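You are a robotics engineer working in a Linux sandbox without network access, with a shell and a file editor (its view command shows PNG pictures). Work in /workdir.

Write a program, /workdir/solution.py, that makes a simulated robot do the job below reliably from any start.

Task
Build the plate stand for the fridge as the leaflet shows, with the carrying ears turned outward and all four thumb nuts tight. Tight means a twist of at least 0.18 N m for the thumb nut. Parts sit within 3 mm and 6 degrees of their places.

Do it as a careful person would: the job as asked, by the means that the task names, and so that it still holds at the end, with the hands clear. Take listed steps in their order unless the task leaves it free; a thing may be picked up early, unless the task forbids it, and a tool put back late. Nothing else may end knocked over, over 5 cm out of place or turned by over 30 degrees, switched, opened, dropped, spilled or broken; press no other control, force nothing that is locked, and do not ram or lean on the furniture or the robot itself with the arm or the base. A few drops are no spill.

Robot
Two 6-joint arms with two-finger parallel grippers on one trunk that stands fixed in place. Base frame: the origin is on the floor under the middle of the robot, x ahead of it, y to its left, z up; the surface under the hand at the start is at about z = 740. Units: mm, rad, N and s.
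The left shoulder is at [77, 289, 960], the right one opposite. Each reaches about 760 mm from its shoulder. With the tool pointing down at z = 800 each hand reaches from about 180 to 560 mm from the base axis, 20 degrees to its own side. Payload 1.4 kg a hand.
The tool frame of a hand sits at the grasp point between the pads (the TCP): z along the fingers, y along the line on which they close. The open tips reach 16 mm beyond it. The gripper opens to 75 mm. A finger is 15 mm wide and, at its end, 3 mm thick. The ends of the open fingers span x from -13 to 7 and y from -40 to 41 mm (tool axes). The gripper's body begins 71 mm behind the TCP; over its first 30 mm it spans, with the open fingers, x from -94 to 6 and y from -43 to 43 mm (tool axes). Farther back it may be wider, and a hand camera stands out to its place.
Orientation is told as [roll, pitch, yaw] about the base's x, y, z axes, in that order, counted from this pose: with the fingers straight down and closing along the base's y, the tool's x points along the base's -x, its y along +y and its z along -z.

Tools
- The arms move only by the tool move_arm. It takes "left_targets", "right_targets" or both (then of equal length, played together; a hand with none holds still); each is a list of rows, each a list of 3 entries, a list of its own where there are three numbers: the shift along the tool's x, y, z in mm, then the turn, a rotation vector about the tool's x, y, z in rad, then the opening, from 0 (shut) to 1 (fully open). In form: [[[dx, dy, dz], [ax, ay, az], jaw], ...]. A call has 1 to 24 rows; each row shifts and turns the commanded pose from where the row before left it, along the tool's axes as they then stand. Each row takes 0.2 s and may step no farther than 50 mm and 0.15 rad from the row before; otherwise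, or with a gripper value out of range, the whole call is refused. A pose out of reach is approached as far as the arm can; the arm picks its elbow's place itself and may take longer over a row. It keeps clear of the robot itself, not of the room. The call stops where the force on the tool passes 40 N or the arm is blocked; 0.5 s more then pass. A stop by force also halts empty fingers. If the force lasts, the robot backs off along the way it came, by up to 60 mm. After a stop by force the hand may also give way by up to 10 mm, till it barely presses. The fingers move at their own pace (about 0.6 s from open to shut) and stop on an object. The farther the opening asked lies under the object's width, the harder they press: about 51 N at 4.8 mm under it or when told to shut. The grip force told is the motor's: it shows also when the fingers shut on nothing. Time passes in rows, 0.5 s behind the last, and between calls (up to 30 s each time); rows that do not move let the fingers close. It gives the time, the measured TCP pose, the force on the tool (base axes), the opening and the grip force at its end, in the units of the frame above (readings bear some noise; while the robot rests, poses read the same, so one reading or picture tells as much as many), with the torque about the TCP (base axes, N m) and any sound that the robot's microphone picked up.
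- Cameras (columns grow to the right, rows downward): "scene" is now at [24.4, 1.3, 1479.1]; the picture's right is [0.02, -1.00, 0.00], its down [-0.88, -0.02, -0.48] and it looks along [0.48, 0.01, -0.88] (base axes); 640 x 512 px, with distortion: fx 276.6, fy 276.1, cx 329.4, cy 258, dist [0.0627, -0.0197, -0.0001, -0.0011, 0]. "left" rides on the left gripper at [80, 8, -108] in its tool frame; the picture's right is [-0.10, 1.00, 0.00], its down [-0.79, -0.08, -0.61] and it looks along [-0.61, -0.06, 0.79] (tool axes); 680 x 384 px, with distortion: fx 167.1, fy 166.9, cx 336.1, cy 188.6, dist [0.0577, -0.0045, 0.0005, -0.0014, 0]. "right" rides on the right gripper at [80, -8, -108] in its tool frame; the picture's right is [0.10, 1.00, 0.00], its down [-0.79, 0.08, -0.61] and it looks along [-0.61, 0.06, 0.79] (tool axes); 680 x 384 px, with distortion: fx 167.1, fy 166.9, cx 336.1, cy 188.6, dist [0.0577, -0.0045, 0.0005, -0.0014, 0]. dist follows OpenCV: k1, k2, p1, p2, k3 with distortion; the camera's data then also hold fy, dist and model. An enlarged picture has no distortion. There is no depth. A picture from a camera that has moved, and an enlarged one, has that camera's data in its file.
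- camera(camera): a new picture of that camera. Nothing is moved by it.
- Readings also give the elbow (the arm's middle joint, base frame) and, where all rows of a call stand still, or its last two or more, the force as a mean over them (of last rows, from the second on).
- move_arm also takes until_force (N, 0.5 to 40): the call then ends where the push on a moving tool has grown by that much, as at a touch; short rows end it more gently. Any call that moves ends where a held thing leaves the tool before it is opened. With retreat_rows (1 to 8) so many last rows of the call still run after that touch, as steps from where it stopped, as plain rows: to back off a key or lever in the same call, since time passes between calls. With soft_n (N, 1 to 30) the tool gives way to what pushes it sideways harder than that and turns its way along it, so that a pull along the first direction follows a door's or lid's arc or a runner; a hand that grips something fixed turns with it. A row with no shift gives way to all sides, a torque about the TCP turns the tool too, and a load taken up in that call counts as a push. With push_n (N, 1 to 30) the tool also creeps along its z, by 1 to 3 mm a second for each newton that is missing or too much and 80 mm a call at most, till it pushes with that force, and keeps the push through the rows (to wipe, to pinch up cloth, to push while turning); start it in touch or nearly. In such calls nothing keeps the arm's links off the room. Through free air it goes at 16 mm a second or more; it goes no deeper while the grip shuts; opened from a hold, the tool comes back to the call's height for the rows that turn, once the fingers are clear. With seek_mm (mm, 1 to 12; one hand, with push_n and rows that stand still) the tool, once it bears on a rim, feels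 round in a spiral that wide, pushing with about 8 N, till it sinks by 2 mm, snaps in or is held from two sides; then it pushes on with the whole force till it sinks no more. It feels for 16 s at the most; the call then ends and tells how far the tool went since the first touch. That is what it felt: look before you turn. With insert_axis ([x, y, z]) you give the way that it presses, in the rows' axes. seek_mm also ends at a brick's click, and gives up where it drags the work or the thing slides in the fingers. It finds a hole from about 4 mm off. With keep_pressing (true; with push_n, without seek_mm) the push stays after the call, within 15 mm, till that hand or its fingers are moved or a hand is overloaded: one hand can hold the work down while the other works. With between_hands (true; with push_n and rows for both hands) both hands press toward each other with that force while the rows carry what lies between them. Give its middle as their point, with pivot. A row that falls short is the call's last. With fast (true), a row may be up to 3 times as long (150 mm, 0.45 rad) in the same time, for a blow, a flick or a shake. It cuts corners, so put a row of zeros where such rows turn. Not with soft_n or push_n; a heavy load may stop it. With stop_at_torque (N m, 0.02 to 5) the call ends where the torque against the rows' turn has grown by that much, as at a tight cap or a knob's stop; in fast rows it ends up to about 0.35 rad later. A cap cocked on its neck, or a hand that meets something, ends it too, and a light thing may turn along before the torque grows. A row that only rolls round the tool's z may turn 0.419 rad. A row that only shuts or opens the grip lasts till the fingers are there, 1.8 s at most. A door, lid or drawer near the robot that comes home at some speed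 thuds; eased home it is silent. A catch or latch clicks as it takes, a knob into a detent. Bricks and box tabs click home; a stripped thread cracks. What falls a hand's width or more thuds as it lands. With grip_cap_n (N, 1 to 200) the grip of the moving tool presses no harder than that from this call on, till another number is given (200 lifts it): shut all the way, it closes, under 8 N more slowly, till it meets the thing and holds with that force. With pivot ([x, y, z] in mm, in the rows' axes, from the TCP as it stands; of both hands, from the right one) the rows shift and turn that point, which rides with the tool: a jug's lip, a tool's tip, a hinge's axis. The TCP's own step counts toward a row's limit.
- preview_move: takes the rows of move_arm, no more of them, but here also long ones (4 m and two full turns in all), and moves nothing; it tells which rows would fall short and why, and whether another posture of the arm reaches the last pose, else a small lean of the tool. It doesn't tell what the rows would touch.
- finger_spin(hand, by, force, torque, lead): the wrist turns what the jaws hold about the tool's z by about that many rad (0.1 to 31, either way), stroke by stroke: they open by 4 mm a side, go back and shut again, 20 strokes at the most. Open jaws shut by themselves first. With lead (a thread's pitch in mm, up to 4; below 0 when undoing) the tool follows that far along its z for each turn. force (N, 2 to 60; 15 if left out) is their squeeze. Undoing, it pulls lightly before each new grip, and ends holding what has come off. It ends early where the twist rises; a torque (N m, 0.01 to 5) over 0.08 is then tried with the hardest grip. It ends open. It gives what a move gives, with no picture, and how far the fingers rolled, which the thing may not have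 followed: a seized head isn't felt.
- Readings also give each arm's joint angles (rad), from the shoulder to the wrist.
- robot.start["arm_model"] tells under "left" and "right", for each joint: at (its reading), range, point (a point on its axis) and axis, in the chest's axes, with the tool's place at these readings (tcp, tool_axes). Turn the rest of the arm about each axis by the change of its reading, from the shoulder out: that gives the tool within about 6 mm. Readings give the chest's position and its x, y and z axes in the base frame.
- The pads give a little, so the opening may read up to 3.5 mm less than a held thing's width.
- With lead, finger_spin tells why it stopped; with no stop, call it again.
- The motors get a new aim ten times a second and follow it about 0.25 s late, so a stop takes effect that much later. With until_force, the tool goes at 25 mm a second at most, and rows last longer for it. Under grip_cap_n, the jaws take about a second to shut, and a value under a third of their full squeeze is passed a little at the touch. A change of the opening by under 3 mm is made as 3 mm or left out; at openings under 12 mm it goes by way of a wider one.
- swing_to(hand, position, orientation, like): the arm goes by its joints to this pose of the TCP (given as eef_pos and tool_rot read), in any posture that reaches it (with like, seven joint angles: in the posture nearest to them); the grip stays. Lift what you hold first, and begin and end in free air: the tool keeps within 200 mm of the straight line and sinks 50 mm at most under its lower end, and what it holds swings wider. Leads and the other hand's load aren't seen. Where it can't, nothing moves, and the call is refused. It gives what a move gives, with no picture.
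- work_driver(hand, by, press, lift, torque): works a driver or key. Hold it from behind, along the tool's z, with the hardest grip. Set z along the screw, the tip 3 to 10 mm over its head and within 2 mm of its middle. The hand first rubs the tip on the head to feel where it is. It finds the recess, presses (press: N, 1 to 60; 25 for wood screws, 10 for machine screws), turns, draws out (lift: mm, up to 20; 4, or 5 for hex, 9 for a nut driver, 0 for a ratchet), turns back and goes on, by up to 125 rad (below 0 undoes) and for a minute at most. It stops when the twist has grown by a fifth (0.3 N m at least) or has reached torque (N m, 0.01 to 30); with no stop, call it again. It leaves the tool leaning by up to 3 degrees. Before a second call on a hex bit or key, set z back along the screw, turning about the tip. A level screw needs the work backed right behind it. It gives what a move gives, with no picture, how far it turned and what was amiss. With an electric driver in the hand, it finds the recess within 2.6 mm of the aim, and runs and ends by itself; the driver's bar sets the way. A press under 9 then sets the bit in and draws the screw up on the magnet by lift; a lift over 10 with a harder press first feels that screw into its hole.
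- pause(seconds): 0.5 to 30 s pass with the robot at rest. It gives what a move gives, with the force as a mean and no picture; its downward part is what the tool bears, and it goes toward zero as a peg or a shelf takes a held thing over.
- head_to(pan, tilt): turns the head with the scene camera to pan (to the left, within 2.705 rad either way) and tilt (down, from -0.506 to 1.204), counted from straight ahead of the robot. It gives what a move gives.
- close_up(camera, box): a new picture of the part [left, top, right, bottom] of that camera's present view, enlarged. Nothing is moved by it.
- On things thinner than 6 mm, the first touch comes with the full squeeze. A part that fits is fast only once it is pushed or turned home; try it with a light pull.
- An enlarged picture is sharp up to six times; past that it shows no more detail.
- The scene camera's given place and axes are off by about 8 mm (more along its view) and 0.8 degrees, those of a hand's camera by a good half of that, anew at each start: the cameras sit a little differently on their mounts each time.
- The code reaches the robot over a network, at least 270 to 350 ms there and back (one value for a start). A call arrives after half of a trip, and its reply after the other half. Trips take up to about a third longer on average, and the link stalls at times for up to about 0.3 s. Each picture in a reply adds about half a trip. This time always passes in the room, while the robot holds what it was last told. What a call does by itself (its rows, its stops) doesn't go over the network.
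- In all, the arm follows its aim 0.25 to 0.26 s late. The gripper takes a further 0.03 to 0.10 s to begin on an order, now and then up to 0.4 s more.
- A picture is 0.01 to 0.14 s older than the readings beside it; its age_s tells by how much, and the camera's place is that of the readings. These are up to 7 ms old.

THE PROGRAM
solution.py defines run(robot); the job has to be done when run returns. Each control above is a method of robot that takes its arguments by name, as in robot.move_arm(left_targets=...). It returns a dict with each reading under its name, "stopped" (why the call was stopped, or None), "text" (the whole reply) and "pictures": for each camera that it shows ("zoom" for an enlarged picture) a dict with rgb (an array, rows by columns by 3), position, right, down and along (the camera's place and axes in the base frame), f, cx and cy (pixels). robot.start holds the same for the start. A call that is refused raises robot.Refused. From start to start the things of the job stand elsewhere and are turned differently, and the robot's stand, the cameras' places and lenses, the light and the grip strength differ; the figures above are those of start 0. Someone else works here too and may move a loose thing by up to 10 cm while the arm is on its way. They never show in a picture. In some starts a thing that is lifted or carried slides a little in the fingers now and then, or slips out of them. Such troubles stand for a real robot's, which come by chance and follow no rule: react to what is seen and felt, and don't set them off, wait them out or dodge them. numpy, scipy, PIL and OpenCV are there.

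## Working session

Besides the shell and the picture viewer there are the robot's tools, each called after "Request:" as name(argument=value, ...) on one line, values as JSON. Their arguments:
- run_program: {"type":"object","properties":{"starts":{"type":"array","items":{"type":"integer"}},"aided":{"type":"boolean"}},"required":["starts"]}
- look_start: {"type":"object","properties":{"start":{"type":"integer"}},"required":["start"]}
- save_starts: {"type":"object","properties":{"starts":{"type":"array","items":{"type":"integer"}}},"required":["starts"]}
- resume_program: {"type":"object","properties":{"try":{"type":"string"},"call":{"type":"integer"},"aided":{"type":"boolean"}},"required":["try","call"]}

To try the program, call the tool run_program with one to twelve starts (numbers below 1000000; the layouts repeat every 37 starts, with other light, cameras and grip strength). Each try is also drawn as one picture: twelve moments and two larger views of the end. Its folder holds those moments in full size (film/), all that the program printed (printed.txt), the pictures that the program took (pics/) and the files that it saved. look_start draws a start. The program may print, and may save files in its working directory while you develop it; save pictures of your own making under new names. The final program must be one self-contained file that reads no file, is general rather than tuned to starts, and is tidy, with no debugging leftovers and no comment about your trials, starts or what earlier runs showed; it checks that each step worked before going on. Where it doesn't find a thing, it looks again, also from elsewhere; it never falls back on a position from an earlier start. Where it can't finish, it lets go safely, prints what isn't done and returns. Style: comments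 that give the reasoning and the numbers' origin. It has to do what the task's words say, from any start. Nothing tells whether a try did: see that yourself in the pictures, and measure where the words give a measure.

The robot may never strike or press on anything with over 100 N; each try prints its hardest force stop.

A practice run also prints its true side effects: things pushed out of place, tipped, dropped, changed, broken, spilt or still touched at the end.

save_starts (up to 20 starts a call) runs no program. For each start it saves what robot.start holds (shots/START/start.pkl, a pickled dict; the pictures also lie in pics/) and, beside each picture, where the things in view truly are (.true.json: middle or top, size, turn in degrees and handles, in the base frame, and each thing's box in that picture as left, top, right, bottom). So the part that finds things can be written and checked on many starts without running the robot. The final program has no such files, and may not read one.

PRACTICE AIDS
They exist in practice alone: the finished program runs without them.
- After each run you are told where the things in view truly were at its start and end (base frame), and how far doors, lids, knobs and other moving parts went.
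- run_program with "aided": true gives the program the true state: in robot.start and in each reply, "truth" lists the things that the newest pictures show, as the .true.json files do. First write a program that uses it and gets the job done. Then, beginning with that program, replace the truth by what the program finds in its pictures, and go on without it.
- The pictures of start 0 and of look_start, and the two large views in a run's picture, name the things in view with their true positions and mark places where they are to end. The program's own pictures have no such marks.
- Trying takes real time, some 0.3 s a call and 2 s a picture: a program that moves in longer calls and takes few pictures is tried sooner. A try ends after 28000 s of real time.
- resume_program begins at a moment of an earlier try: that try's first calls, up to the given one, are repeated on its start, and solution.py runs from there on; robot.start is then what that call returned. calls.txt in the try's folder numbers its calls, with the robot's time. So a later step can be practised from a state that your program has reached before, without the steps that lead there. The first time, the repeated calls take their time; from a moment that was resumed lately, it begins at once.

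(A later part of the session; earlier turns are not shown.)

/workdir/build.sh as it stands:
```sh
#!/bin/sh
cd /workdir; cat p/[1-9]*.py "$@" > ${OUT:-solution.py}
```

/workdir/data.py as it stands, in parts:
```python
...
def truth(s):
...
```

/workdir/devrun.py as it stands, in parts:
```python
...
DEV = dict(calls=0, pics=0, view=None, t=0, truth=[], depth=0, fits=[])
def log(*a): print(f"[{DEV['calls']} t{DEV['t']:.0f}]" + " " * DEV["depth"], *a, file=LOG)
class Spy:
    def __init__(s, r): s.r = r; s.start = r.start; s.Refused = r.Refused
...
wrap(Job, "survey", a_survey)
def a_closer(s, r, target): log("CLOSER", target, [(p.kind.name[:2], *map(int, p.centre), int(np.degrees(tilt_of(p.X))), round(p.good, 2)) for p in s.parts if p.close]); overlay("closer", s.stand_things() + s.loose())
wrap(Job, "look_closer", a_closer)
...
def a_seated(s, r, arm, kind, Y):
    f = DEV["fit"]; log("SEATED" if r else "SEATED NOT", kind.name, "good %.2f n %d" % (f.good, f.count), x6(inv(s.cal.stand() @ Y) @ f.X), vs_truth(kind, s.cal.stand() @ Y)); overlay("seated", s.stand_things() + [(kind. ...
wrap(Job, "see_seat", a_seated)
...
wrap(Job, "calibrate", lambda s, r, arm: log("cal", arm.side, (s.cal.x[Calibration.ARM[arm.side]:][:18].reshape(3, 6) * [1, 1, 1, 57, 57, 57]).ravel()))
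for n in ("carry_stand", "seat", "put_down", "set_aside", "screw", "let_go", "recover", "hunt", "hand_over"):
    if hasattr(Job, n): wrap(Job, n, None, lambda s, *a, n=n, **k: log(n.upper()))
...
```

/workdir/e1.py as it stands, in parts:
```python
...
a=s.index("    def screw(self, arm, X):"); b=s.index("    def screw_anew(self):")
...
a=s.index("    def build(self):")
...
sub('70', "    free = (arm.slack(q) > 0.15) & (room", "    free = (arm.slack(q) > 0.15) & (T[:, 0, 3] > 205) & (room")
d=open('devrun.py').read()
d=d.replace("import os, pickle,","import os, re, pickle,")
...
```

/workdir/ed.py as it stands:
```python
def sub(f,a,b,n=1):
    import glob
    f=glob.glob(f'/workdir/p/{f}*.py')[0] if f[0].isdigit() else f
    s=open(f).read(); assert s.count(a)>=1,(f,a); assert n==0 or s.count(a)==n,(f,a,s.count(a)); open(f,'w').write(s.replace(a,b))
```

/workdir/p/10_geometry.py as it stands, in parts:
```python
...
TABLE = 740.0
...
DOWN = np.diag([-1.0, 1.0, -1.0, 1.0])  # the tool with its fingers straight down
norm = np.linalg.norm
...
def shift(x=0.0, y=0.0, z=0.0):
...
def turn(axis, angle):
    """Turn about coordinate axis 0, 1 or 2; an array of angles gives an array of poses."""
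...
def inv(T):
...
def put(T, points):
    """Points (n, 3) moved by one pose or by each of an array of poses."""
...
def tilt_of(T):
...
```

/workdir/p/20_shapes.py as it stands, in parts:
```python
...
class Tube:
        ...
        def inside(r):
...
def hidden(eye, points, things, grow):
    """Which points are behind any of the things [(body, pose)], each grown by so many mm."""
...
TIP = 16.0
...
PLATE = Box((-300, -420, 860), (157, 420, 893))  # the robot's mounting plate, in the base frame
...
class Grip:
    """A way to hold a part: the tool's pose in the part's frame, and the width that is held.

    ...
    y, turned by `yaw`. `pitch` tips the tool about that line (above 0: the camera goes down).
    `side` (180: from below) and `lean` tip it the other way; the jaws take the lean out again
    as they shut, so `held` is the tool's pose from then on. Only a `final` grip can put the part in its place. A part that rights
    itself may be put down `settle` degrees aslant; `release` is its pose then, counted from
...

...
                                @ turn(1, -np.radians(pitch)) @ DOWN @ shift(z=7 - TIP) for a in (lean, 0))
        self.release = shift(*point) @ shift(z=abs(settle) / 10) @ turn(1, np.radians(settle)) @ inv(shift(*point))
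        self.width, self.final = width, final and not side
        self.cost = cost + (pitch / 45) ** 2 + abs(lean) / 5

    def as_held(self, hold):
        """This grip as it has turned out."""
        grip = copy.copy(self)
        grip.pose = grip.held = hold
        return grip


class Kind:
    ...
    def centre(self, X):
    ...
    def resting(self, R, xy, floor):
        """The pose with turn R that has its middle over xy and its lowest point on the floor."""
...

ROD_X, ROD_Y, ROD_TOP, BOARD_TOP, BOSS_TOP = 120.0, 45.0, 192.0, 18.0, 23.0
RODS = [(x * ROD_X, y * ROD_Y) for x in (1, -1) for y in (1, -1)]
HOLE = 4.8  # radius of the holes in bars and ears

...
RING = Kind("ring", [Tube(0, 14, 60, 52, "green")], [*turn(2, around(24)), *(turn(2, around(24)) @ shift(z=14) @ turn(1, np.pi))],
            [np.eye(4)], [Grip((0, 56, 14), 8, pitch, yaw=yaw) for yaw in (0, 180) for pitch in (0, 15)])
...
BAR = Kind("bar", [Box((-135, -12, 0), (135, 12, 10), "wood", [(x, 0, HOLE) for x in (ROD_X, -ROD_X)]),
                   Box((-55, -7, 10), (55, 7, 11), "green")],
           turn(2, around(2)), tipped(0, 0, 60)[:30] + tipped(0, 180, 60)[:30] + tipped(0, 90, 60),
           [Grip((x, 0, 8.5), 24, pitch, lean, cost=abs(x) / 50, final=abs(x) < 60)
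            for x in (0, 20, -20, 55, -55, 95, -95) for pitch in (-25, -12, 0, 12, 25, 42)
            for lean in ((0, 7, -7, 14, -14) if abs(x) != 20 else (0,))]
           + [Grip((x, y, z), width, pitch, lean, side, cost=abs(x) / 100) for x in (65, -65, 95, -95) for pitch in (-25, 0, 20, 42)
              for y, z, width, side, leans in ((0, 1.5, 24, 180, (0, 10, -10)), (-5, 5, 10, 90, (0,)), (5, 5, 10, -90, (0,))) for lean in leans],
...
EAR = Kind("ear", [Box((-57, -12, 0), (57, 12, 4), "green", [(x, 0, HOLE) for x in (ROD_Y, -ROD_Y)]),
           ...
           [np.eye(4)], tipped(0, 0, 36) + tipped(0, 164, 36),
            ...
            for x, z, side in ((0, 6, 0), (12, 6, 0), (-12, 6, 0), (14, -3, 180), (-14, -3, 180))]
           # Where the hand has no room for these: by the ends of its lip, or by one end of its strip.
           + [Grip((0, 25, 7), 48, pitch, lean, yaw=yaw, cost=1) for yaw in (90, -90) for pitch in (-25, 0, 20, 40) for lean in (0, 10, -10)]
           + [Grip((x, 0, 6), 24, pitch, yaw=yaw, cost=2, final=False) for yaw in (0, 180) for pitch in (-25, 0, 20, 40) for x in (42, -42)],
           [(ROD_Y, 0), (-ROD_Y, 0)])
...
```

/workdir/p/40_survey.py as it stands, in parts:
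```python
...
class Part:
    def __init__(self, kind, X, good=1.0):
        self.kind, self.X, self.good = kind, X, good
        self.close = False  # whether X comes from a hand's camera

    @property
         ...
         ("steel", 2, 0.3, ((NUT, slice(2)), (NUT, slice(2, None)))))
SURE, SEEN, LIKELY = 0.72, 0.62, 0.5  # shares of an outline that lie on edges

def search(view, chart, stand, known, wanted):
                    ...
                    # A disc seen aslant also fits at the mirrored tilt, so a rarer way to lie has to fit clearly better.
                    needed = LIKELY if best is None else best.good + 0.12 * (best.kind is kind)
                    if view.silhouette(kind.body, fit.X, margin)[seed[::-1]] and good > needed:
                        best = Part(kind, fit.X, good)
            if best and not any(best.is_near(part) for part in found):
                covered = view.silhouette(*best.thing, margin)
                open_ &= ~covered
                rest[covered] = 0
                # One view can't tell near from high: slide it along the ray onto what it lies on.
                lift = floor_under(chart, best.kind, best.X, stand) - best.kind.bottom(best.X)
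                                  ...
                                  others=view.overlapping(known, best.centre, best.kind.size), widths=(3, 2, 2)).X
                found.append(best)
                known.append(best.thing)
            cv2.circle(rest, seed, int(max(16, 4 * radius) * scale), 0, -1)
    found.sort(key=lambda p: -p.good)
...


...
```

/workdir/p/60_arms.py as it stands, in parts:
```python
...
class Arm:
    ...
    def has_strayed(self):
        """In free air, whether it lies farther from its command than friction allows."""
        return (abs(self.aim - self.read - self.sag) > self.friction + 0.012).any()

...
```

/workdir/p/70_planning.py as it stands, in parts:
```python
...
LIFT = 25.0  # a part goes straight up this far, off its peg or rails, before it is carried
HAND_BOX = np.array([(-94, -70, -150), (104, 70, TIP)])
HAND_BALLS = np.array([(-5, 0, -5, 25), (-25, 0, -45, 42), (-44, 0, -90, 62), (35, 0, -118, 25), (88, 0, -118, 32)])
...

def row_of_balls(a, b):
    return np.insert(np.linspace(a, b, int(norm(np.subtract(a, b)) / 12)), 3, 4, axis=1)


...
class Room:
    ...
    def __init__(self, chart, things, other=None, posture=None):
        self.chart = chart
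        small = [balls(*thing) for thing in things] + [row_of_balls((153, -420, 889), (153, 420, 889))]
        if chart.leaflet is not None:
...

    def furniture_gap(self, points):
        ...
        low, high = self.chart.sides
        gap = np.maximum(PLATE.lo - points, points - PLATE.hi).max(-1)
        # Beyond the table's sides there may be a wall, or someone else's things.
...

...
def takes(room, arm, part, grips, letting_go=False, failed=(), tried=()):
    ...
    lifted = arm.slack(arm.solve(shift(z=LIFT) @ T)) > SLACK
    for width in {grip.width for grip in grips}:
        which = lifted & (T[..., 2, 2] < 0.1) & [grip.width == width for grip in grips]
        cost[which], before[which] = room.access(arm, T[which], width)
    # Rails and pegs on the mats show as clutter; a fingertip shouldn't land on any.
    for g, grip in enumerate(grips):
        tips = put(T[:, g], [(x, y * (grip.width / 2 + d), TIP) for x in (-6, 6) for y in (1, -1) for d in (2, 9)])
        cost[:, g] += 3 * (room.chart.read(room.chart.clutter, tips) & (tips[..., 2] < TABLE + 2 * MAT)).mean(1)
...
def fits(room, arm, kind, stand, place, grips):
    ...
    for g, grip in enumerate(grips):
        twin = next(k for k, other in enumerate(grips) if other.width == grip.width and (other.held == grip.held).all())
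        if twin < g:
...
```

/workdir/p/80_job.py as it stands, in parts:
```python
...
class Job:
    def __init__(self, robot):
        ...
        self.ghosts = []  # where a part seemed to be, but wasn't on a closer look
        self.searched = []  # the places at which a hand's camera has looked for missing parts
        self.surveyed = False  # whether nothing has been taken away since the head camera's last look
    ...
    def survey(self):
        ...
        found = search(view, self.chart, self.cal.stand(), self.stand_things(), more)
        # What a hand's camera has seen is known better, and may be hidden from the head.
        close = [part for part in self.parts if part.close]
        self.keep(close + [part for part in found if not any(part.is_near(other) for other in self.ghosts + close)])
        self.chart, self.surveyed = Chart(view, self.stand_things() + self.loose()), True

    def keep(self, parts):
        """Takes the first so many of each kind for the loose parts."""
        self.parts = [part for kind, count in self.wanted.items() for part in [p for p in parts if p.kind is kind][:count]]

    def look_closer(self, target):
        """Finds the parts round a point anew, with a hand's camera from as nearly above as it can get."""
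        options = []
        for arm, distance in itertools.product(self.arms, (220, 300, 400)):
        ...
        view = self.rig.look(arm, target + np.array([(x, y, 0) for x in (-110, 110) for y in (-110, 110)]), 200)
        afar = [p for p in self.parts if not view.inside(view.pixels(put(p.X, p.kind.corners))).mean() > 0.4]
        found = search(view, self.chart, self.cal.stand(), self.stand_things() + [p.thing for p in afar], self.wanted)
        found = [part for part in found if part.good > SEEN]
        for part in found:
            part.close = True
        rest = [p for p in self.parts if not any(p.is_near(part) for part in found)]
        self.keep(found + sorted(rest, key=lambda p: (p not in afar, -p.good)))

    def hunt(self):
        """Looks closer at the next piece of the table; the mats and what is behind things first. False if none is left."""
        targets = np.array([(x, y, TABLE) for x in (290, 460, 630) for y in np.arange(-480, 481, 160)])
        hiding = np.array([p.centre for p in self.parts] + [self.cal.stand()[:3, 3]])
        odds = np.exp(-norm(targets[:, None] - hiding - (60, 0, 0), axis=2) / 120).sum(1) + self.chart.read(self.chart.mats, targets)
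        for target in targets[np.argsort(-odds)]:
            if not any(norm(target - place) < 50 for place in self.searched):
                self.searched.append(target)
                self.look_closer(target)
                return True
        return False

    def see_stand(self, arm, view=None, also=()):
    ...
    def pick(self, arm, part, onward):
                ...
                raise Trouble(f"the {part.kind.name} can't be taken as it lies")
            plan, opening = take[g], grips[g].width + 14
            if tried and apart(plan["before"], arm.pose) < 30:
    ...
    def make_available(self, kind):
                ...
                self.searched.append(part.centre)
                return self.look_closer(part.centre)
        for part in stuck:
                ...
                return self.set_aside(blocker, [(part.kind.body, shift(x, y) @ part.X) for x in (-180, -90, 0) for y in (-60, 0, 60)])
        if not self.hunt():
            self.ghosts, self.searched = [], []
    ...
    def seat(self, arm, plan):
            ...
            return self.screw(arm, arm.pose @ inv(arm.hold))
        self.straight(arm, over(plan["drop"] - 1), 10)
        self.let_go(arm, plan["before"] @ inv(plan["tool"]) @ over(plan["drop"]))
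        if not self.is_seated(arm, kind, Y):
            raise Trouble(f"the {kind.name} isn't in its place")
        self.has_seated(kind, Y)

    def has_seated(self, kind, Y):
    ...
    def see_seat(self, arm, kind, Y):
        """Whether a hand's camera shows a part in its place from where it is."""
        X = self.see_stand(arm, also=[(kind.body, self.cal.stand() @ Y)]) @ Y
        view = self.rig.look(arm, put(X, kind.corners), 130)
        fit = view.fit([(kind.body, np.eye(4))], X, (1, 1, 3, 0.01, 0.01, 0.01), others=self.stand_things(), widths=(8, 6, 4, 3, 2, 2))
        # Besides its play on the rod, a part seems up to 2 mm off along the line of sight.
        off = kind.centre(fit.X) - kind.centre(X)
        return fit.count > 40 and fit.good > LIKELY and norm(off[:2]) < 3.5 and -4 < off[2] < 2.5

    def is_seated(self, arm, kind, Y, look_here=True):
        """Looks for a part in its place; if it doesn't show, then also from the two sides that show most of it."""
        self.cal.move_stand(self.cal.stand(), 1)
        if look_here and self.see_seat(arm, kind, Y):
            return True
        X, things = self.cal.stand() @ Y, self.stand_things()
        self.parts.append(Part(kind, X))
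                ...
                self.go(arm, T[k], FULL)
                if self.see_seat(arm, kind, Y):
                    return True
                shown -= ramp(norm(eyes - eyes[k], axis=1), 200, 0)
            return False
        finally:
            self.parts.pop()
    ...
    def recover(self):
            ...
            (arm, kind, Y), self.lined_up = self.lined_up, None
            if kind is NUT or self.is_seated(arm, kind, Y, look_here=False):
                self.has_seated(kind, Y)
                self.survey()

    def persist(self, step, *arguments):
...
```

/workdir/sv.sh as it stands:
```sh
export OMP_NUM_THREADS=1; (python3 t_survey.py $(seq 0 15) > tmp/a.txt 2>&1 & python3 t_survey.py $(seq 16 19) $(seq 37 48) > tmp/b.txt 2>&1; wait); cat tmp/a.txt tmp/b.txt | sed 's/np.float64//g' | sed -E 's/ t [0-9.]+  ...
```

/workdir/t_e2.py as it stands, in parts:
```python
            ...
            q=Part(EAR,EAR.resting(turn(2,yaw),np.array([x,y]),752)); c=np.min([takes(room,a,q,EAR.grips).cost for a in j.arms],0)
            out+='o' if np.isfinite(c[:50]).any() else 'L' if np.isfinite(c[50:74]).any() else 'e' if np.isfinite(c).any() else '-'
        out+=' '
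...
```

```bash
cd /workdir; python - <<'E'
exec(open('ed.py').read())
sub('70',"HAND_BOX = np","OWN_GAP = 10.0  # the robot won't take a hand nearer than this to its mounting plate\nHAND_BOX = np")
sub('70',"[row_of_balls((153, -420, 889), (153, 420, 889))]","[row_of_balls((153, -420, 889), (153, 420, 889), 4 + OWN_GAP)]")
sub('70',"def row_of_balls(a, b):\n    return np.insert(np.linspace(a, b, int(norm(np.subtract(a, b)) / 12)), 3, 4, axis=1)","def row_of_balls(a, b, radius=4):\n    return np.insert(np.linspace(a, b, int(norm(np.subtract(a, b)) / 12)), 3, radius, axis=1)")
sub('70',"gap = np.maximum(PLATE.lo - points, points - PLATE.hi).max(-1)","gap = np.maximum(PLATE.lo - points, points - PLATE.hi).max(-1) - OWN_GAP")
sub('60',"self.friction + 0.012","self.friction + 0.018")

# ---- search threshold
sub('40',"SURE, SEEN, LIKELY = 0.72, 0.62, 0.5  # shares of an outline that lie on edges","SURE, SEEN, LIKELY, DOUBTFUL = 0.72, 0.62, 0.5, 0.38  # shares of an outline that lie on edges")
sub('40',"needed = LIKELY if best is None else best.good + 0.12 * (best.kind is kind)","needed = DOUBTFUL if best is None else best.good + 0.12 * (best.kind is kind)")
sub('40','''            if best and not any(best.is_near(part) for part in found):
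                covered = view.silhouette(*best.thing, margin)
                open_ &= ~covered
                rest[covered] = 0
''','''            if best and not any(best.is_near(part) and best.good < part.good + 0.1 for part in found):
''')
sub('40','''                found.append(best)
                known.append(best.thing)
''','''                found = [part for part in found if not best.is_near(part)] + [best]
                if best.good > LIKELY:
                    covered = view.silhouette(*best.thing, margin)
                    open_ &= ~covered
                    rest[covered] = 0
                    known.append(best.thing)
''')

sub('80','''        self.searched = []  # the places''','''        self.homes = {}  # for each kind, round what point its parts lay at first
        self.searched = []  # the places''')
sub('80','''        # What a hand's camera has seen is known better, and may be hidden from the head.
        close = [part for part in self.parts if part.close]
        self.keep(close + [part for part in found if not any(part.is_near(other) for other in self.ghosts + close)])
        self.chart, self.surveyed = Chart(view, self.stand_things() + self.loose()), True

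    def keep(self, parts):
        """Takes the first so many of each kind for the loose parts."""
        self.parts = [part for kind, count in self.wanted.items() for part in [p for p in parts if p.kind is kind][:count]]

    def look_closer(self, target):
        """Finds the parts round a point anew, with a hand's camera from as nearly above as it can get."""
''','''        # What a hand's camera has seen is known better.
        close = [part for part in self.parts if part.close]
        found = [part for part in found if not any(part.is_near(other) for other in self.ghosts + close)]
        missed = [part for part in self.parts if not any(part.is_near(other) for other in close + found)]
        for part in missed:
            # One that no longer shows is doubtful, unless the stand hides it now.
            if view.hidden(put(part.X, part.kind.corners), self.stand_things(), 3).mean() < 0.3:
                part.good = min(part.good, LIKELY) - 0.02
        self.keep(close + found + missed)
        self.chart, self.surveyed = Chart(view, self.stand_things() + self.loose()), True

    def keep(self, parts):
        """Takes the surest so many of each kind for the loose parts."""
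        parts = sorted(parts, key=lambda p: (not p.close, -p.good))
        self.parts = [part for kind, count in self.wanted.items() for part in [p for p in parts if p.kind is kind][:count]]
        for kind in {part.kind for part in self.parts} - self.homes.keys():
            self.homes[kind] = np.median([p.centre for p in self.parts if p.kind is kind], axis=0)

    def look_closer(self, kind, target):
        """Finds the parts of a kind round a point anew, with a hand's camera from as nearly above as it can get."""
''')
sub('80','''        afar = [p for p in self.parts if not view.inside(view.pixels(put(p.X, p.kind.corners))).mean() > 0.4]
        found = search(view, self.chart, self.cal.stand(), self.stand_things() + [p.thing for p in afar], self.wanted)
        found = [part for part in found if part.good > SEEN]
        for part in found:
            part.close = True
        rest = [p for p in self.parts if not any(p.is_near(part) for part in found)]
        self.keep(found + sorted(rest, key=lambda p: (p not in afar, -p.good)))

    def hunt(self):
        """Looks closer at the next piece of the table; the mats and what is behind things first. False if none is left."""
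        targets = np.array([(x, y, TABLE) for x in (290, 460, 630) for y in np.arange(-480, 481, 160)])
        hiding = np.array([p.centre for p in self.parts] + [self.cal.stand()[:3, 3]])
        odds = np.exp(-norm(targets[:, None] - hiding - (60, 0, 0), axis=2) / 120).sum(1) + self.chart.read(self.chart.mats, targets)
        for target in targets[np.argsort(-odds)]:
            if not any(norm(target - place) < 50 for place in self.searched):
                self.searched.append(target)
                self.look_closer(target)
                return True
        return False
''','''        in_view = [p for p in self.parts if p.kind is kind and view.inside(view.pixels(put(p.X, kind.corners))).mean() > 0.4]
        rest = [p for p in self.parts if p not in in_view]
        found = search(view, self.chart, self.cal.stand(), self.stand_things() + [p.thing for p in rest], {kind: self.wanted[kind]})
        found = [part for part in found if part.good > SEEN]
        for part in found:
            part.close = True
        for part in in_view:
            if not any(part.is_near(other) for other in found):
                part.close, part.good = False, min(part.good, LIKELY) - 0.1
                (rest if part.good > DOUBTFUL else self.ghosts).append(part)
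        self.keep(found + rest)

    def hunt(self, kind):
        """Looks closer at the next piece of the table, first where such parts lay and behind the stand. False if none is left."""
        targets = np.array([(x, y, TABLE) for x in (290, 460, 630) for y in np.arange(-480, 481, 160)])
        likely = np.array([self.cal.stand()[:3, 3] + (120, 0, 0), *([self.homes[kind]] if kind in self.homes else [])])
        for target in targets[norm(targets[:, None] - likely, axis=2).min(1).argsort()]:
            if not any(norm(target - place) < 50 for place in self.searched):
                self.searched.append(target)
                self.look_closer(kind, target)
                return True
        return False
''')
sub('80',"return self.look_closer(part.centre)","return self.look_closer(kind, part.centre)")
sub('80',"if not self.hunt():","if not self.hunt(kind):")
sub('devrun.py',"def a_closer(s, r, target)","def a_closer(s, r, kind, target)")

# ---- shoulder
sub('20',"ROD_X, ROD_Y, ROD_TOP, BOARD_TOP, BOSS_TOP = 120.0, 45.0, 192.0, 18.0, 23.0\n","ROD_X, ROD_Y, ROD_TOP, BOARD_TOP, BOSS_TOP = 120.0, 45.0, 192.0, 18.0, 23.0\nSHOULDER = 177.0  # below its thread, a rod is a little thicker\n")
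sub('80','''        self.straight(arm, over(plan["drop"] - 1), 10)
        self.let_go(arm, plan["before"] @ inv(plan["tool"]) @ over(plan["drop"]))
        if not self.is_seated(arm, kind, Y):
            raise Trouble(f"the {kind.name} isn't in its place")
        self.has_seated(kind, Y)
''','''        self.lower(arm, plan, over(0), Y)

    def lower(self, arm, plan, home, Y):
        """Takes a part that is on its rods down to its place Y, where the tool is at `home`, and lets go."""
        part, hold, height = arm.part, arm.hold, np.inf
        before = plan["before"] @ inv(plan["tool"]) @ shift(z=plan["drop"]) @ home
        for attempt in range(3):
            if attempt:
                # It hangs on its rods: the hand goes back to it the way it left.
                self.parts.append(Part(part.kind, self.cal.stand() @ shift(z=height) @ Y))
                try:
                    self.go(arm, before, arm.grip.width + 9)
                finally:
                    self.parts.pop()
                self.approach(arm, shift(z=max(height, plan["drop"])) @ home)
                self.rig.set_jaws({arm: 0})
                self.has_taken(arm, part, arm.grip.as_held(hold), arm.pose)
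            # A sleeve's chamfer leads it over the rod's shoulder; a flat part has to feel its way.
            for radius in (1.2, 2.0, 3.0) * (len(part.kind.holes) > 1 or attempt > 0):
                T = shift(z=max(plan["drop"] - 3, min(SHOULDER - Y[2, 3], height) - 6)) @ home
                self.feel_down(arm, T @ inv(arm.hold), radius)
                if (arm.pose - T)[2, 3] < 4.5:
                    break
            self.straight(arm, shift(z=plan["drop"] - 1) @ home, 10)
            self.let_go(arm, before)
            height = self.height_in_stand(arm, part.kind, Y)
            if height is None:
                raise Trouble(f"the {part.kind.name} isn't in its place")
            # The camera tells a height to 2.5 mm.
            if height < 2.5 + attempt:
                return self.has_seated(part.kind, Y)
        raise Trouble(f"the {part.kind.name} is stuck on its way down")
''')
sub('80','''        """Whether a hand's camera shows a part in its place from where it is."""
''','''        """How high over its place a hand's camera shows a part from where it is; None if it isn't there."""
''')
sub('80','''        fit = view.fit([(kind.body, np.eye(4))], X, (1, 1, 3, 0.01, 0.01, 0.01), others=self.stand_things(), widths=(8, 6, 4, 3, 2, 2))
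        # Besides its play on the rod, a part seems up to 2 mm off along the line of sight.
        off = kind.centre(fit.X) - kind.centre(X)
        return fit.count > 40 and fit.good > LIKELY and norm(off[:2]) < 3.5 and -4 < off[2] < 2.5

    def is_seated(self, arm, kind, Y, look_here=True):
        """Looks for a part in its place; if it doesn't show, then also from the two sides that show most of it."""
        self.cal.move_stand(self.cal.stand(), 1)
        if look_here and self.see_seat(arm, kind, Y):
            return True
''','''        # It may also have caught on the boss or on the rod's shoulder.
        for caught in (0, (BOSS_TOP if kind is RING else SHOULDER) - Y[2, 3]):
            fit = view.fit([(kind.body, np.eye(4))], shift(z=caught) @ X, (1, 1, 3, 0.01, 0.01, 0.01),
                           others=self.stand_things(), widths=(8, 6, 4, 3, 2, 2))
            # Besides its play on the rod, a part seems up to 4 mm off along the line of sight.
            off = kind.centre(fit.X) - kind.centre(X)
            if fit.count > 40 and fit.good > (SURE if caught else LIKELY) and norm(off[:2]) < 5.5 and off[2] > -5:
                return off[2]
        return None

    def height_in_stand(self, arm, kind, Y, look_here=True):
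        """Looks for a part at its place; if it doesn't show, then also from the two sides that show most of it."""
        self.cal.move_stand(self.cal.stand(), 1)
        height = self.see_seat(arm, kind, Y) if look_here else None
        if height is not None:
            return height
''')
sub('80','''                if self.see_seat(arm, kind, Y):
                    return True
                shown -= ramp(norm(eyes - eyes[k], axis=1), 200, 0)
            return False
''','''                height = self.see_seat(arm, kind, Y)
                if height is not None:
                    break
                shown -= ramp(norm(eyes - eyes[k], axis=1), 200, 0)
            return height
''')
sub('80','''            if kind is NUT or self.is_seated(arm, kind, Y, look_here=False):
                self.has_seated(kind, Y)
                self.survey()
''','''            height = 0.0 if kind is NUT else self.height_in_stand(arm, kind, Y, look_here=False)
            if height is not None and height < 4:
                self.has_seated(kind, Y)
                self.survey()
            elif height is not None:
                # It hangs at the rod's end, from where it can be lifted off like any loose part.
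                self.keep([Part(kind, shift(z=height) @ self.cal.stand() @ Y, close=True), *self.parts])
''')
sub('40','''    def __init__(self, kind, X, good=1.0):
        self.kind, self.X, self.good = kind, X, good
        self.close = False  # whether X comes from a hand's camera
''','''    def __init__(self, kind, X, good=1.0, close=False):
        self.kind, self.X, self.good = kind, X, good
        self.close = close  # whether X comes from a hand's camera
''')
sub('devrun.py','''log("SEATED" if r else "SEATED NOT"''','''log("SEATED" if r is not None else "SEATED NOT"''')
sub('devrun.py','''"hunt", "hand_over")''','''"hunt", "hand_over", "lower")''')
E
sh sv.sh | grep -vE "^ long|^ bar" ; OMP_NUM_THREADS=1 python t_e2.py | sed 's/np.float64//g' | grep -v fit
```

```text
0 7s [ 660. -280.] min [0.93, 0.75, 0.87, 0.95, 0.74, 0.73]
1 6s [ 710. -240.] min [0.89, 0.98, 0.89, 0.87, 0.72, 0.66]
2 10s [638. -90.] min [0.78, 0.93, 0.81, 0.81, 0.63, 0.63]
3 7s [ 673. -275.] min [0.88, 0.94, 0.79, 0.86, 0.69, 0.72]
4 9s [ 647. -320.] min [0.92, 0.91, 0.83, 0.84, 0.71, 0.54]
 thumb | 0.88 T4 @259,-268 | 0.70 T48 @396,-249 | 0.65 T175 @416,-412 | 0.54 T18 @341,-254
5 5s [ 564. -260.] min [0.95, 0.93, 0.67, 0.86, 0.73, 0.76]
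6 6s [684. -5.] min [0.94, 0.91, 0.89, 0.89, 0.77, 0.81]
 ear | 0.78 T167 1,-1,-6 | 0.77 T1 3,4,-3
7 12s [ 724. -360.] min [0.85, 0.98, 0.82, 0.75, 0.68, 0.62]
8 4s [ 689. -165.] min [0.96, 0.93, 0.86, 0.91, 0.69, 0.73]
9 4s [ 594. -225.] min [0.95, 0.91, 0.89, 0.91, 0.55, 0.76]
 ear | 0.85 T0 1,2,-3 | 0.55 T8 0,1,4
10 4s [ 673. -220.] min [0.94, 0.95, 0.68, 0.95, 0.75, 0.68]
11 5s [582. -25.] min [0.96, 0.96, 0.9, 0.86, 0.7, 0.67]
12 5s [ 666. -125.] min [0.82, 0.95, 0.74, 0.81, 0.6, 0.73]
13 7s [ 705. -145.] min [0.9, 0.87, 0.82, 0.86, 0.72, 0.64]
14 5s [ 610. -230.] min [0.89, 0.79, 0.8, 0.78, 0.6, 0.51]
 ear | 0.67 T7 1,1,-2 | 0.60 T7 -1,0,5
 thumb | 0.66 T38 @235,-461 | 0.60 T90 @333,-463 | 0.58 T21 @210,-255 | 0.51 T24 @426,-447
15 5s [ 603. -135.] min [0.85, 0.96, 0.78, 0.85, 0.73, 0.62]
16 7s [ 605. -245.] min [0.9, 0.93, 0.63, 0.89, 0.74, 0.69]
17 10s [ 623. -190.] min [0.88, 0.89, 0.8, 0.64, 0.68, 0.68]
18 9s [ 619. -190.] min [0.9, 0.89, 0.91, 0.91, 0.69, 0.6]
 thumb | 0.94 T37 @403,-352 | 0.74 T25 @282,-129 | 0.69 T4 @375,-270 | 0.60 T2 @368,-199
19 9s [ 557. -150.] min [0.83, 0.88, 0.87, 0.74, 0.79, 0.41]
 thumb | 0.82 T2 @208,-97 | 0.73 T6 @365,-116 | 0.70 T4 @296,-81 | 0.41 T64 @270,-299
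37 9s [ 661. -275.] min [0.86, 0.86, 0.83, 0.87, 0.69, 0.71]
38 8s [ 710. -240.] min [0.85, 0.91, 0.87, 0.87, 0.69, 0.49]
 thumb | 0.67 T32 @414,-308 | 0.59 T5 @333,-284 | 0.53 T174 @450,-496 | 0.49 T35 @449,-411
39 9s [645. -90.] min [0.93, 0.95, 0.84, 0.86, 0.66, 0.62]
40 6s [ 674. -275.] min [0.86, 0.96, 0.84, 0.86, 0.68, 0.61]
41 6s [ 647. -320.] min [0.89, 0.93, 0.86, 0.81, 0.7, 0.7]
42 3s [ 564. -260.] min [0.93, 0.93, 0.77, 0.95, 0.74, 0.79]
43 5s [684. -5.] min [0.96, 0.89, 0.88, 0.87, 0.79, 0.42]
 ear | 0.81 T1 3,3,-3 | 0.79 T167 1,-1,-6
 thumb | 0.80 T7 @303,-302 | 0.76 T66 @432,-289 | 0.57 T5 @320,-71 | 0.42 T19 @263,-98
44 8s [ 723. -360.] min [0.65, 0.93, 0.87, 0.82, 0.73, 0.6]
45 4s [ 688. -165.] min [0.89, 0.93, 0.79, 0.78, 0.67, 0.78]
46 4s [ 595. -225.] min [0.88, 0.92, 0.85, 0.78, 0.53, 0.65]
 ear | 0.76 T1 1,1,-2 | 0.53 T10 0,1,3
47 6s [ 671. -220.] min [0.91, 0.95, 0.59, 0.83, 0.74, 0.67]
48 5s [582. -20.] min [0.94, 0.96, 0.89, 0.85, 0.66, 0.57]
 thumb | 0.81 T3 @374,-229 | 0.78 T5 @381,-163 | 0.71 T9 @268,-300 | 0.57 T61 @448,-54
['281.pkl', '302.pkl', '325.pkl', '352.pkl', '374.pkl', '396.pkl', '417.pkl', '421.pkl', '423.pkl', '426.pkl']
[219.05 304.89 757.54] 3.0033407026209766 -177.36043931573923
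left [(83, (3.1))]
right []
4.8077850341796875 10
190 eee-eeeLLLLL eee-eeeLLLLL eee-eeeLLLLL LLLoooLLLooo 
210 eLL-LLeLLLLL eLL-LLeLLLLL eLLeLLeLLLLL LoLoooLoLooo 
230 oooooooooooo oooooooooooo oooLoooooLoo oooooooooooo 
250 oooooooooooo oooooooooooo oooooooooooo oooooooooooo 
```

```bash
cd /workdir; python - <<'E'
exec(open('ed.py').read())
sub('20','''           # Where the hand has no room for these: by the ends of its lip, or by one end of its strip.
           + [Grip((0, 25, 7), 48, pitch, lean, yaw=yaw, cost=1) for yaw in (90, -90) for pitch in (-25, 0, 20, 40) for lean in (0, 10, -10)]
''','''           # Where the hand has no room for these: leaning away from its lip, by the lip's ends, or by one end of its strip.
           + [Grip((0, 10, 9), 44, pitch, lean * np.cos(np.radians(yaw)), yaw=yaw) for yaw in (0, 180) for pitch in (0, 20) for lean in (10, 18)]
           + [Grip((0, 25, 7), 48, pitch, lean, yaw=yaw, cost=1) for yaw in (90, -90) for pitch in (-25, 0, 20, 40, 55) for lean in (0, 10, -10)]
''')
sub('t_e2.py',"'o' if np.isfinite(c[:50]).any() else 'L' if np.isfinite(c[50:74]).any()","'o' if np.isfinite(c[:58]).any() else 'L' if np.isfinite(c[58:88]).any()")
E
OMP_NUM_THREADS=1 python t_e2.py | sed 's/np.float64//g' | grep -v fit | tail -8; cat t_far.py; python - <<'E'
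exec(open('data.py').read())
for t in truth(13): 
    if 'bar' in t['name'] or 'base' in t['name']: print(t['name'],t['centre'],t['yaw'],t.get('tilt'))
for s in range(20): print(s,[(np.round(t['centre']).tolist(),round(t['yaw']),t.get('tilt')) for t in truth(s) if 'bar' in t['name'] and np.hypot(t['centre'][0]-60,t['centre'][1]-300)>545])
E
```

```text
[219.05 304.89 757.54] 3.0033407026209766 -177.36043931573923
left [(97, (3.1))]
right []
4.840774059295654 10
190 eee-eeeLLLLL eee-eeeLLLLL eee-eeeLLLLL LLLooooLLooo 
210 eLoooLeLLLLL eLoooLeLLLLL eLoooLeLLLLL LoooooooLooo 
230 oooooooooooo oooooooooooo oooooooooLoo oooooooooooo 
250 oooooooooooo oooooooooooo oooooooooooo oooooooooooo 
src=open('/workdir/t_flow.py').read().split("for n in map")[0]
exec(src)
for n in range(20):
    j=IdealJob(n)
    out=[]
    for p in j.parts:
        if p.kind is BAR and np.hypot(p.centre[0]-60,abs(p.centre[1])-300)>540:
            room=Room(j.chart,[])
            c={a.side:takes(room,a,p,BAR.grips).cost for a in j.arms}
            out.append((p.centre.round(),int(np.degrees(yaw_of(p.X))%180),int(np.degrees(tilt_of(p.X))),{k:round(float(v.min()),1) for k,v in c.items()}))
    print(n,out)
plate stand base [441.0, 54.0, 836.0] 162.0 0
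plate bar [464.0, 387.0, 762.0] -85.0 0
plate bar [518.0, 391.0, 762.0] -85.0 0
plate bar [572.0, 396.0, 762.0] -85.0 0
plate bar [707.0, 449.0, 746.0] 120.0 0
0 [([635.0, 358.0, 754.0], 70, 3)]
1 []
2 []
3 [([611.0, 343.0, 746.0], 78, 0)]
4 [([645.0, 274.0, 754.0], -117, 3)]
5 []
6 []
7 [([600.0, 218.0, 762.0], -95, 0)]
8 []
9 []
10 []
11 []
12 [([603.0, 460.0, 746.0], 107, 180)]
13 [([707.0, 449.0, 746.0], 120, 0)]
14 []
15 []
16 []
17 []
18 []
19 []
```

```bash
cd /workdir; cat t_flow.py; cat > t_far2.py <<'E'
src=open('/workdir/t_flow.py').read().split("for n in map")[0]
exec(src)
j=IdealJob(13); arm=j.arms[0]; j.chart.mats[:]=0; j.chart.leaflet=None; room=Room(j.chart,[])
for r in range(540,700,20):
    print(r,[float(np.round(takes(room,arm,Part(BAR,BAR.resting(turn(2,np.radians(a)),np.array([60+r,300]),740)),BAR.grips).cost.min(),0)) for a in (90,80,70,60,45,30,0)])
for roll in (0,0.4,0.8,1.2,1.57):
  out=[]
  for pitch in (20,30,40,50,60):
    rs=np.arange(500,800,5.); R=turn(1,-np.radians(pitch))@turn(2,roll)@DOWN; low=put(R,hand_points(0)[:16*4])
    tips=put(R,[(x,y,TIP) for x in (-7,7) for y in (-3,3)])
    T=np.array([shift(60+r,300,742-tips[:,2].min())@shift(*-tips[tips[:,2].argmin(),:2])@R for r in rs]); g=room.clearance(arm,arm.solve(T),0,dig=9)
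    out.append((pitch,int(rs[g>3].max(initial=0))))
  print(roll,out)
E
OMP_NUM_THREADS=1 python t_far2.py; python -c "
import cv2; a=cv2.imread('/workdir/tmp/sv13.png'); cv2.imwrite('/workdir/tmp/m.png',a[:,:760])"
```

```text
# the planner alone, with an ideal robot and ideal eyes
exec(open('/workdir/t_plan.py').read().split("if __name__")[0])
class IdealRig(Rig):
    def __init__(s):
        st=pickle.load(open('shots/0/start.pkl','rb')); s.state=dict(st); s.lenses=st['pictures']; s.rows=0
        s.cal=Calibration({side: inv(read_pose(st, side)) @ frame_of(st['pictures'][side]) for side in SIDES}, None)
        s.arms=[Arm(s,side) for side in SIDES]
    def setq(s,arm,q):
        T=forward(arm.sign,q); s.state[arm.side+'_eef_pos']=T[:3,3]; s.state[arm.side+'_tool_rot']=Rotation.from_matrix((T@DOWN)[:3,:3]).as_euler('xyz'); s.state[arm.side+'_joint angles']=np.insert(q,2,0); arm.aim=q
    def follow(s,paths,free=0,**k):
        for arm,p in paths.items():
            assert np.isfinite(p).all(); s.setq(arm,p[-1]); s.rows+=len(p)+5
    def get_in_step(s,arm): pass
    def look(s,*a): pass
    def set_jaws(s,o,*a):
        for arm,v in o.items(): arm.jaw=v; s.state[arm.side+'_opening']=max(v,8)
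    def call(s,*a,**k): return {'text':'twist'}
def find_in_air(view,kind,X,others):
    f=Fit(X); f.good=1; return f
class IdealJob(Job):
    def __init__(s,n):
        s.rig=IdealRig(); s.cal,s.arms=s.rig.cal,s.rig.arms; B,s.parts,s.chart=load(n); s.cal.move_stand(B); s.seated=[]; s.ghosts=[]; s.started=None; s.failed=[]; s.surveyed=True; s.searched=[]; s.txt=''
    def survey(s):
        s.surveyed=True
        for a in s.arms: s.park(a)
    def see_stand(s,arm,view=None,also=()): return s.cal.stand()
    def is_seated(s,arm,kind,Y): return True
    def look_closer(s,t): s.txt+=' look'
    def hunt(s): return False
    def tighten(s,arm,X,at,start): s.txt+="[%.1f]"%start; return 1,at
    def see_nut(s,arm,X): return s.cal.stand()@shift(*s.started[:3,3])@inv(shift(*put(inv(s.cal.stand()),X[:3,3])))@inv(s.cal.stand())@X
    def hand_over(s,*a): s.txt+=' HO'; super().hand_over(*a); arm=s.rig.other(a[0]); s.txt+='(%d,%d,%d)'%tuple(arm.pose[:3,3])
    def see_part(s,*a): pass
    def see_hold(s,*a): pass
    def check_hold(s,*a): pass
    def calibrate(s,arm): s.txt+=' vp%d'%len(viewpoints(s.room(),arm,put(s.cal.stand(),(0,0,80)),340)[0])
    def pick(s,arm,part,onward):
        X=part.X; super().pick(arm,part,onward); s.txt+=' %s%s%d'%(part.kind.name[:2],arm.side[0].upper(),np.degrees(tilt_of(arm.hold@DOWN)))+('l' if angle_between(arm.grip.pose,arm.grip.held)>.01 else '')+('x%d'%put(arm.hold,(0,0,9))[0] if part.kind is BAR else '')
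    def put_down(s,*a): super().put_down(*a); s.txt+='>(%d,%d,%d)'%tuple(s.parts[-1].X[:3,3])
    def seat(s,arm,plan): super().seat(arm,plan); s.txt+='v%d'%plan['drop'] if plan['drop'] else ''
for n in map(int,sys.argv[1:]):
    j=IdealJob(n); t0=time.time(); j.begin()
    for a in j.arms: j.calibrate(a)
    for kind,places in STEPS:
        places=list(places)
        for _ in range(12):
            places=j.open_places(kind,places)
            if not places: break
            try: j.advance(kind,places)
            except Trouble as t:
                j.txt+=f' !!{t} {[(p.centre.round(),int(np.degrees(tilt_of(p.X)))) for p in j.parts if p.kind is kind]}'.replace('array',''); j.seated+=[(kind,Y) for Y in places]; j.parts=[p for p in j.parts if p.kind is not kind or kind is BAR]
                for a in j.arms: a.part=None; a.jaw=30; j.rig.setq(a,a.solve(park_pose(a)))
                break
    print(n,'t%d rows%d'%(time.time()-t0,j.rig.rows),j.txt,flush=True)
540 [2.0, 2.0, 0.0, 0.0, 0.0, 0.0, 0.0]
560 [5.0, 3.0, 2.0, 1.0, 1.0, 1.0, 0.0]
580 [5.0, 4.0, 3.0, 1.0, 1.0, 1.0, 1.0]
600 [inf, inf, 5.0, 2.0, 2.0, 1.0, 1.0]
620 [inf, inf, 7.0, 4.0, 2.0, 1.0, 1.0]
640 [inf, inf, inf, 6.0, 3.0, 1.0, 1.0]
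660 [inf, inf, inf, 8.0, 3.0, 2.0, 1.0]
680 [inf, inf, inf, inf, 5.0, 2.0, 2.0]
0 [(20, 565), (30, 610), (40, 655), (50, 690), (60, 0)]
0.4 [(20, 570), (30, 615), (40, 655), (50, 690), (60, 0)]
0.8 [(20, 575), (30, 620), (40, 660), (50, 700), (60, 0)]
1.2 [(20, 590), (30, 635), (40, 675), (50, 705), (60, 730)]
1.57 [(20, 610), (30, 650), (40, 685), (50, 715), (60, 740)]
```

View /workdir/tmp/m.png

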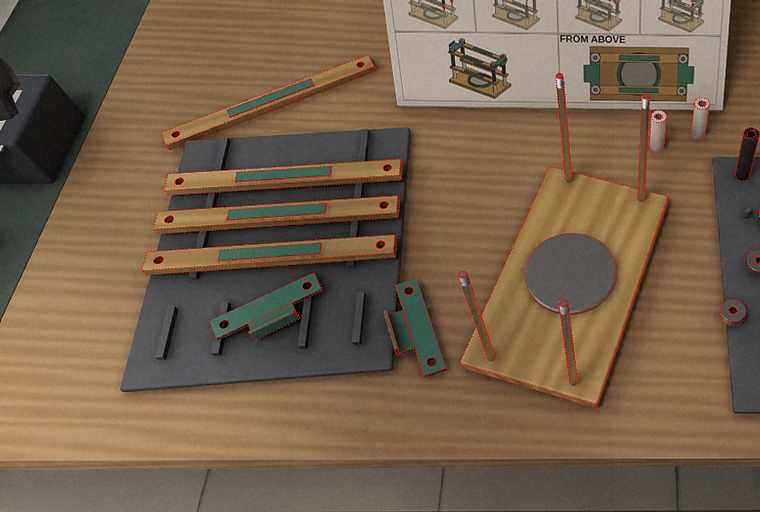

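```bash
cd /workdir; python - <<'E'
exec(open('ed.py').read())
sub('20','''    `side` (180: from below) and `lean` tip it the other way; the jaws take the lean out again
    as they shut, so `held` is the tool's pose from then on. Only''','''    `side` (180: from below) and `lean` tip it the other way, and `skew` adds to the yaw. The jaws
    take lean and skew out as they shut, so `held` is the tool's pose from then on. Only''')
sub('20','''    def __init__(self, point, width, pitch=0, lean=0, side=0, yaw=0, cost=0.0, final=True, settle=0):
        self.pose, self.held = (shift(*point) @ turn(2, np.radians(yaw)) @ turn(0, np.radians(side + a))
                                @ turn(1, -np.radians(pitch)) @ DOWN @ shift(z=7 - TIP) for a in (lean, 0))
''','''    def __init__(self, point, width, pitch=0, lean=0, side=0, yaw=0, skew=0, cost=0.0, final=True, settle=0):
        self.pose, self.held = (shift(*point) @ turn(2, np.radians(yaw + k * skew)) @ turn(0, np.radians(side + k * lean))
                                @ turn(1, -np.radians(pitch)) @ DOWN @ shift(z=7 - TIP) for k in (1, 0))
        self.span = width / np.cos(np.radians(skew)) + 20 * np.tan(np.radians(abs(skew)))  # what the open jaws have to clear
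''')
sub('20',"+ abs(lean) / 5\n","+ abs(lean) / 5 + abs(skew) / 3\n")
sub('20',"grip.pose = grip.held = hold\n","grip.pose, grip.held, grip.span = hold, hold, self.width\n")
sub('20','''           + [Grip((x, y, z), width, pitch, lean, side, cost=abs(x) / 100)''','''           # Far off, the hand only reaches with its fingers pointing outward.
           + [Grip((x, 0, 8.5), 24, 42, lean * np.sign(skew), skew=skew, final=False)
              for x in (0, 55, 95) for skew in (20, -20, 35, -35) for lean in (0, 7, -7)]
           + [Grip((x, y, z), width, pitch, lean, side, cost=abs(x) / 100)''')
sub('20',"for x in (0, 55, 95) for skew in (20, -20, 35, -35) for lean in (0, 7, -7)]","for x in (0, 55, -55, 95, -95) for skew in (20, -20, 35, -35) for lean in (0,)]")
sub('20',"[Grip((x, 0, 8.5), 24, 42, lean * np.sign(skew), skew=skew, final=False)\n              for x in (0, 55, -55, 95, -95) for skew in (20, -20, 35, -35) for lean in (0,)]",
 "[Grip((x, 0, 8.5), 24, 42, skew=skew, final=False) for x in (0, 55, -55, 95, -95) for skew in (20, -20, 35, -35)]")
sub('70','''    for width in {grip.width for grip in grips}:
        which = lifted & (T[..., 2, 2] < 0.1) & [grip.width == width for grip in grips]
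        cost[which], before[which] = room.access(arm, T[which], width)
''','''    for span in {grip.span for grip in grips}:
        which = lifted & (T[..., 2, 2] < 0.1) & [grip.span == span for grip in grips]
        cost[which], before[which] = room.access(arm, T[which], span)
''')
sub('70',"y * (grip.width / 2 + d), TIP)","y * (grip.span / 2 + d), TIP)")
sub('80',"take[g], grips[g].width + 14","take[g], grips[g].span + 14")
sub('70',"twin = next(k for k, other in enumerate(grips) if other.width == grip.width and (other.held == grip.held).all())","twin = next(k for k, other in enumerate(grips) if other.final == grip.final and (other.held == grip.held).all())")
E
OMP_NUM_THREADS=1 python t_far2.py | head -8
cat > exp4.py <<'E'


def experiment(start):
    def assemble(job):
        def move(part):
            job.set_aside(part, [])
        for _ in range(3):
            job.persist(job.survey)
            if start % 37 == 13:
                todo = [p for p in job.parts if p.kind is BAR and p.centre[0] > 640]
                job.parts = [p for p in job.parts]
            elif start % 37 == 19:
                todo = [p for p in job.parts if p.kind is EAR and p.centre[0] < 230]
            else:
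                todo = [p for p in job.parts if p.kind is NUT and 0.5 < tilt_of(p.X) < 2.6] or [p for p in job.parts if p.kind is NUT and p.centre[1] < -400]
            log("TEXT todo", [p.centre for p in todo])
            if not todo: return
            try: move(todo[0])
            except SETBACKS as e: log("TROUBLE", e); job.recover()
    Job.assemble = assemble
    DEV["cap"] = 110
E
./build.sh devrun.py exp4.py
```

```text
540 [2.0, 2.0, 0.0, 0.0, 0.0, 0.0, 0.0]
560 [5.0, 3.0, 2.0, 1.0, 1.0, 1.0, 0.0]
580 [5.0, 4.0, 3.0, 1.0, 1.0, 1.0, 1.0]
600 [13.0, 13.0, 5.0, 2.0, 2.0, 1.0, 1.0]
620 [inf, 13.0, 7.0, 4.0, 2.0, 1.0, 1.0]
640 [inf, inf, 13.0, 6.0, 3.0, 1.0, 1.0]
660 [inf, inf, inf, 8.0, 3.0, 2.0, 1.0]
680 [inf, inf, inf, 13.0, 5.0, 2.0, 2.0]
```

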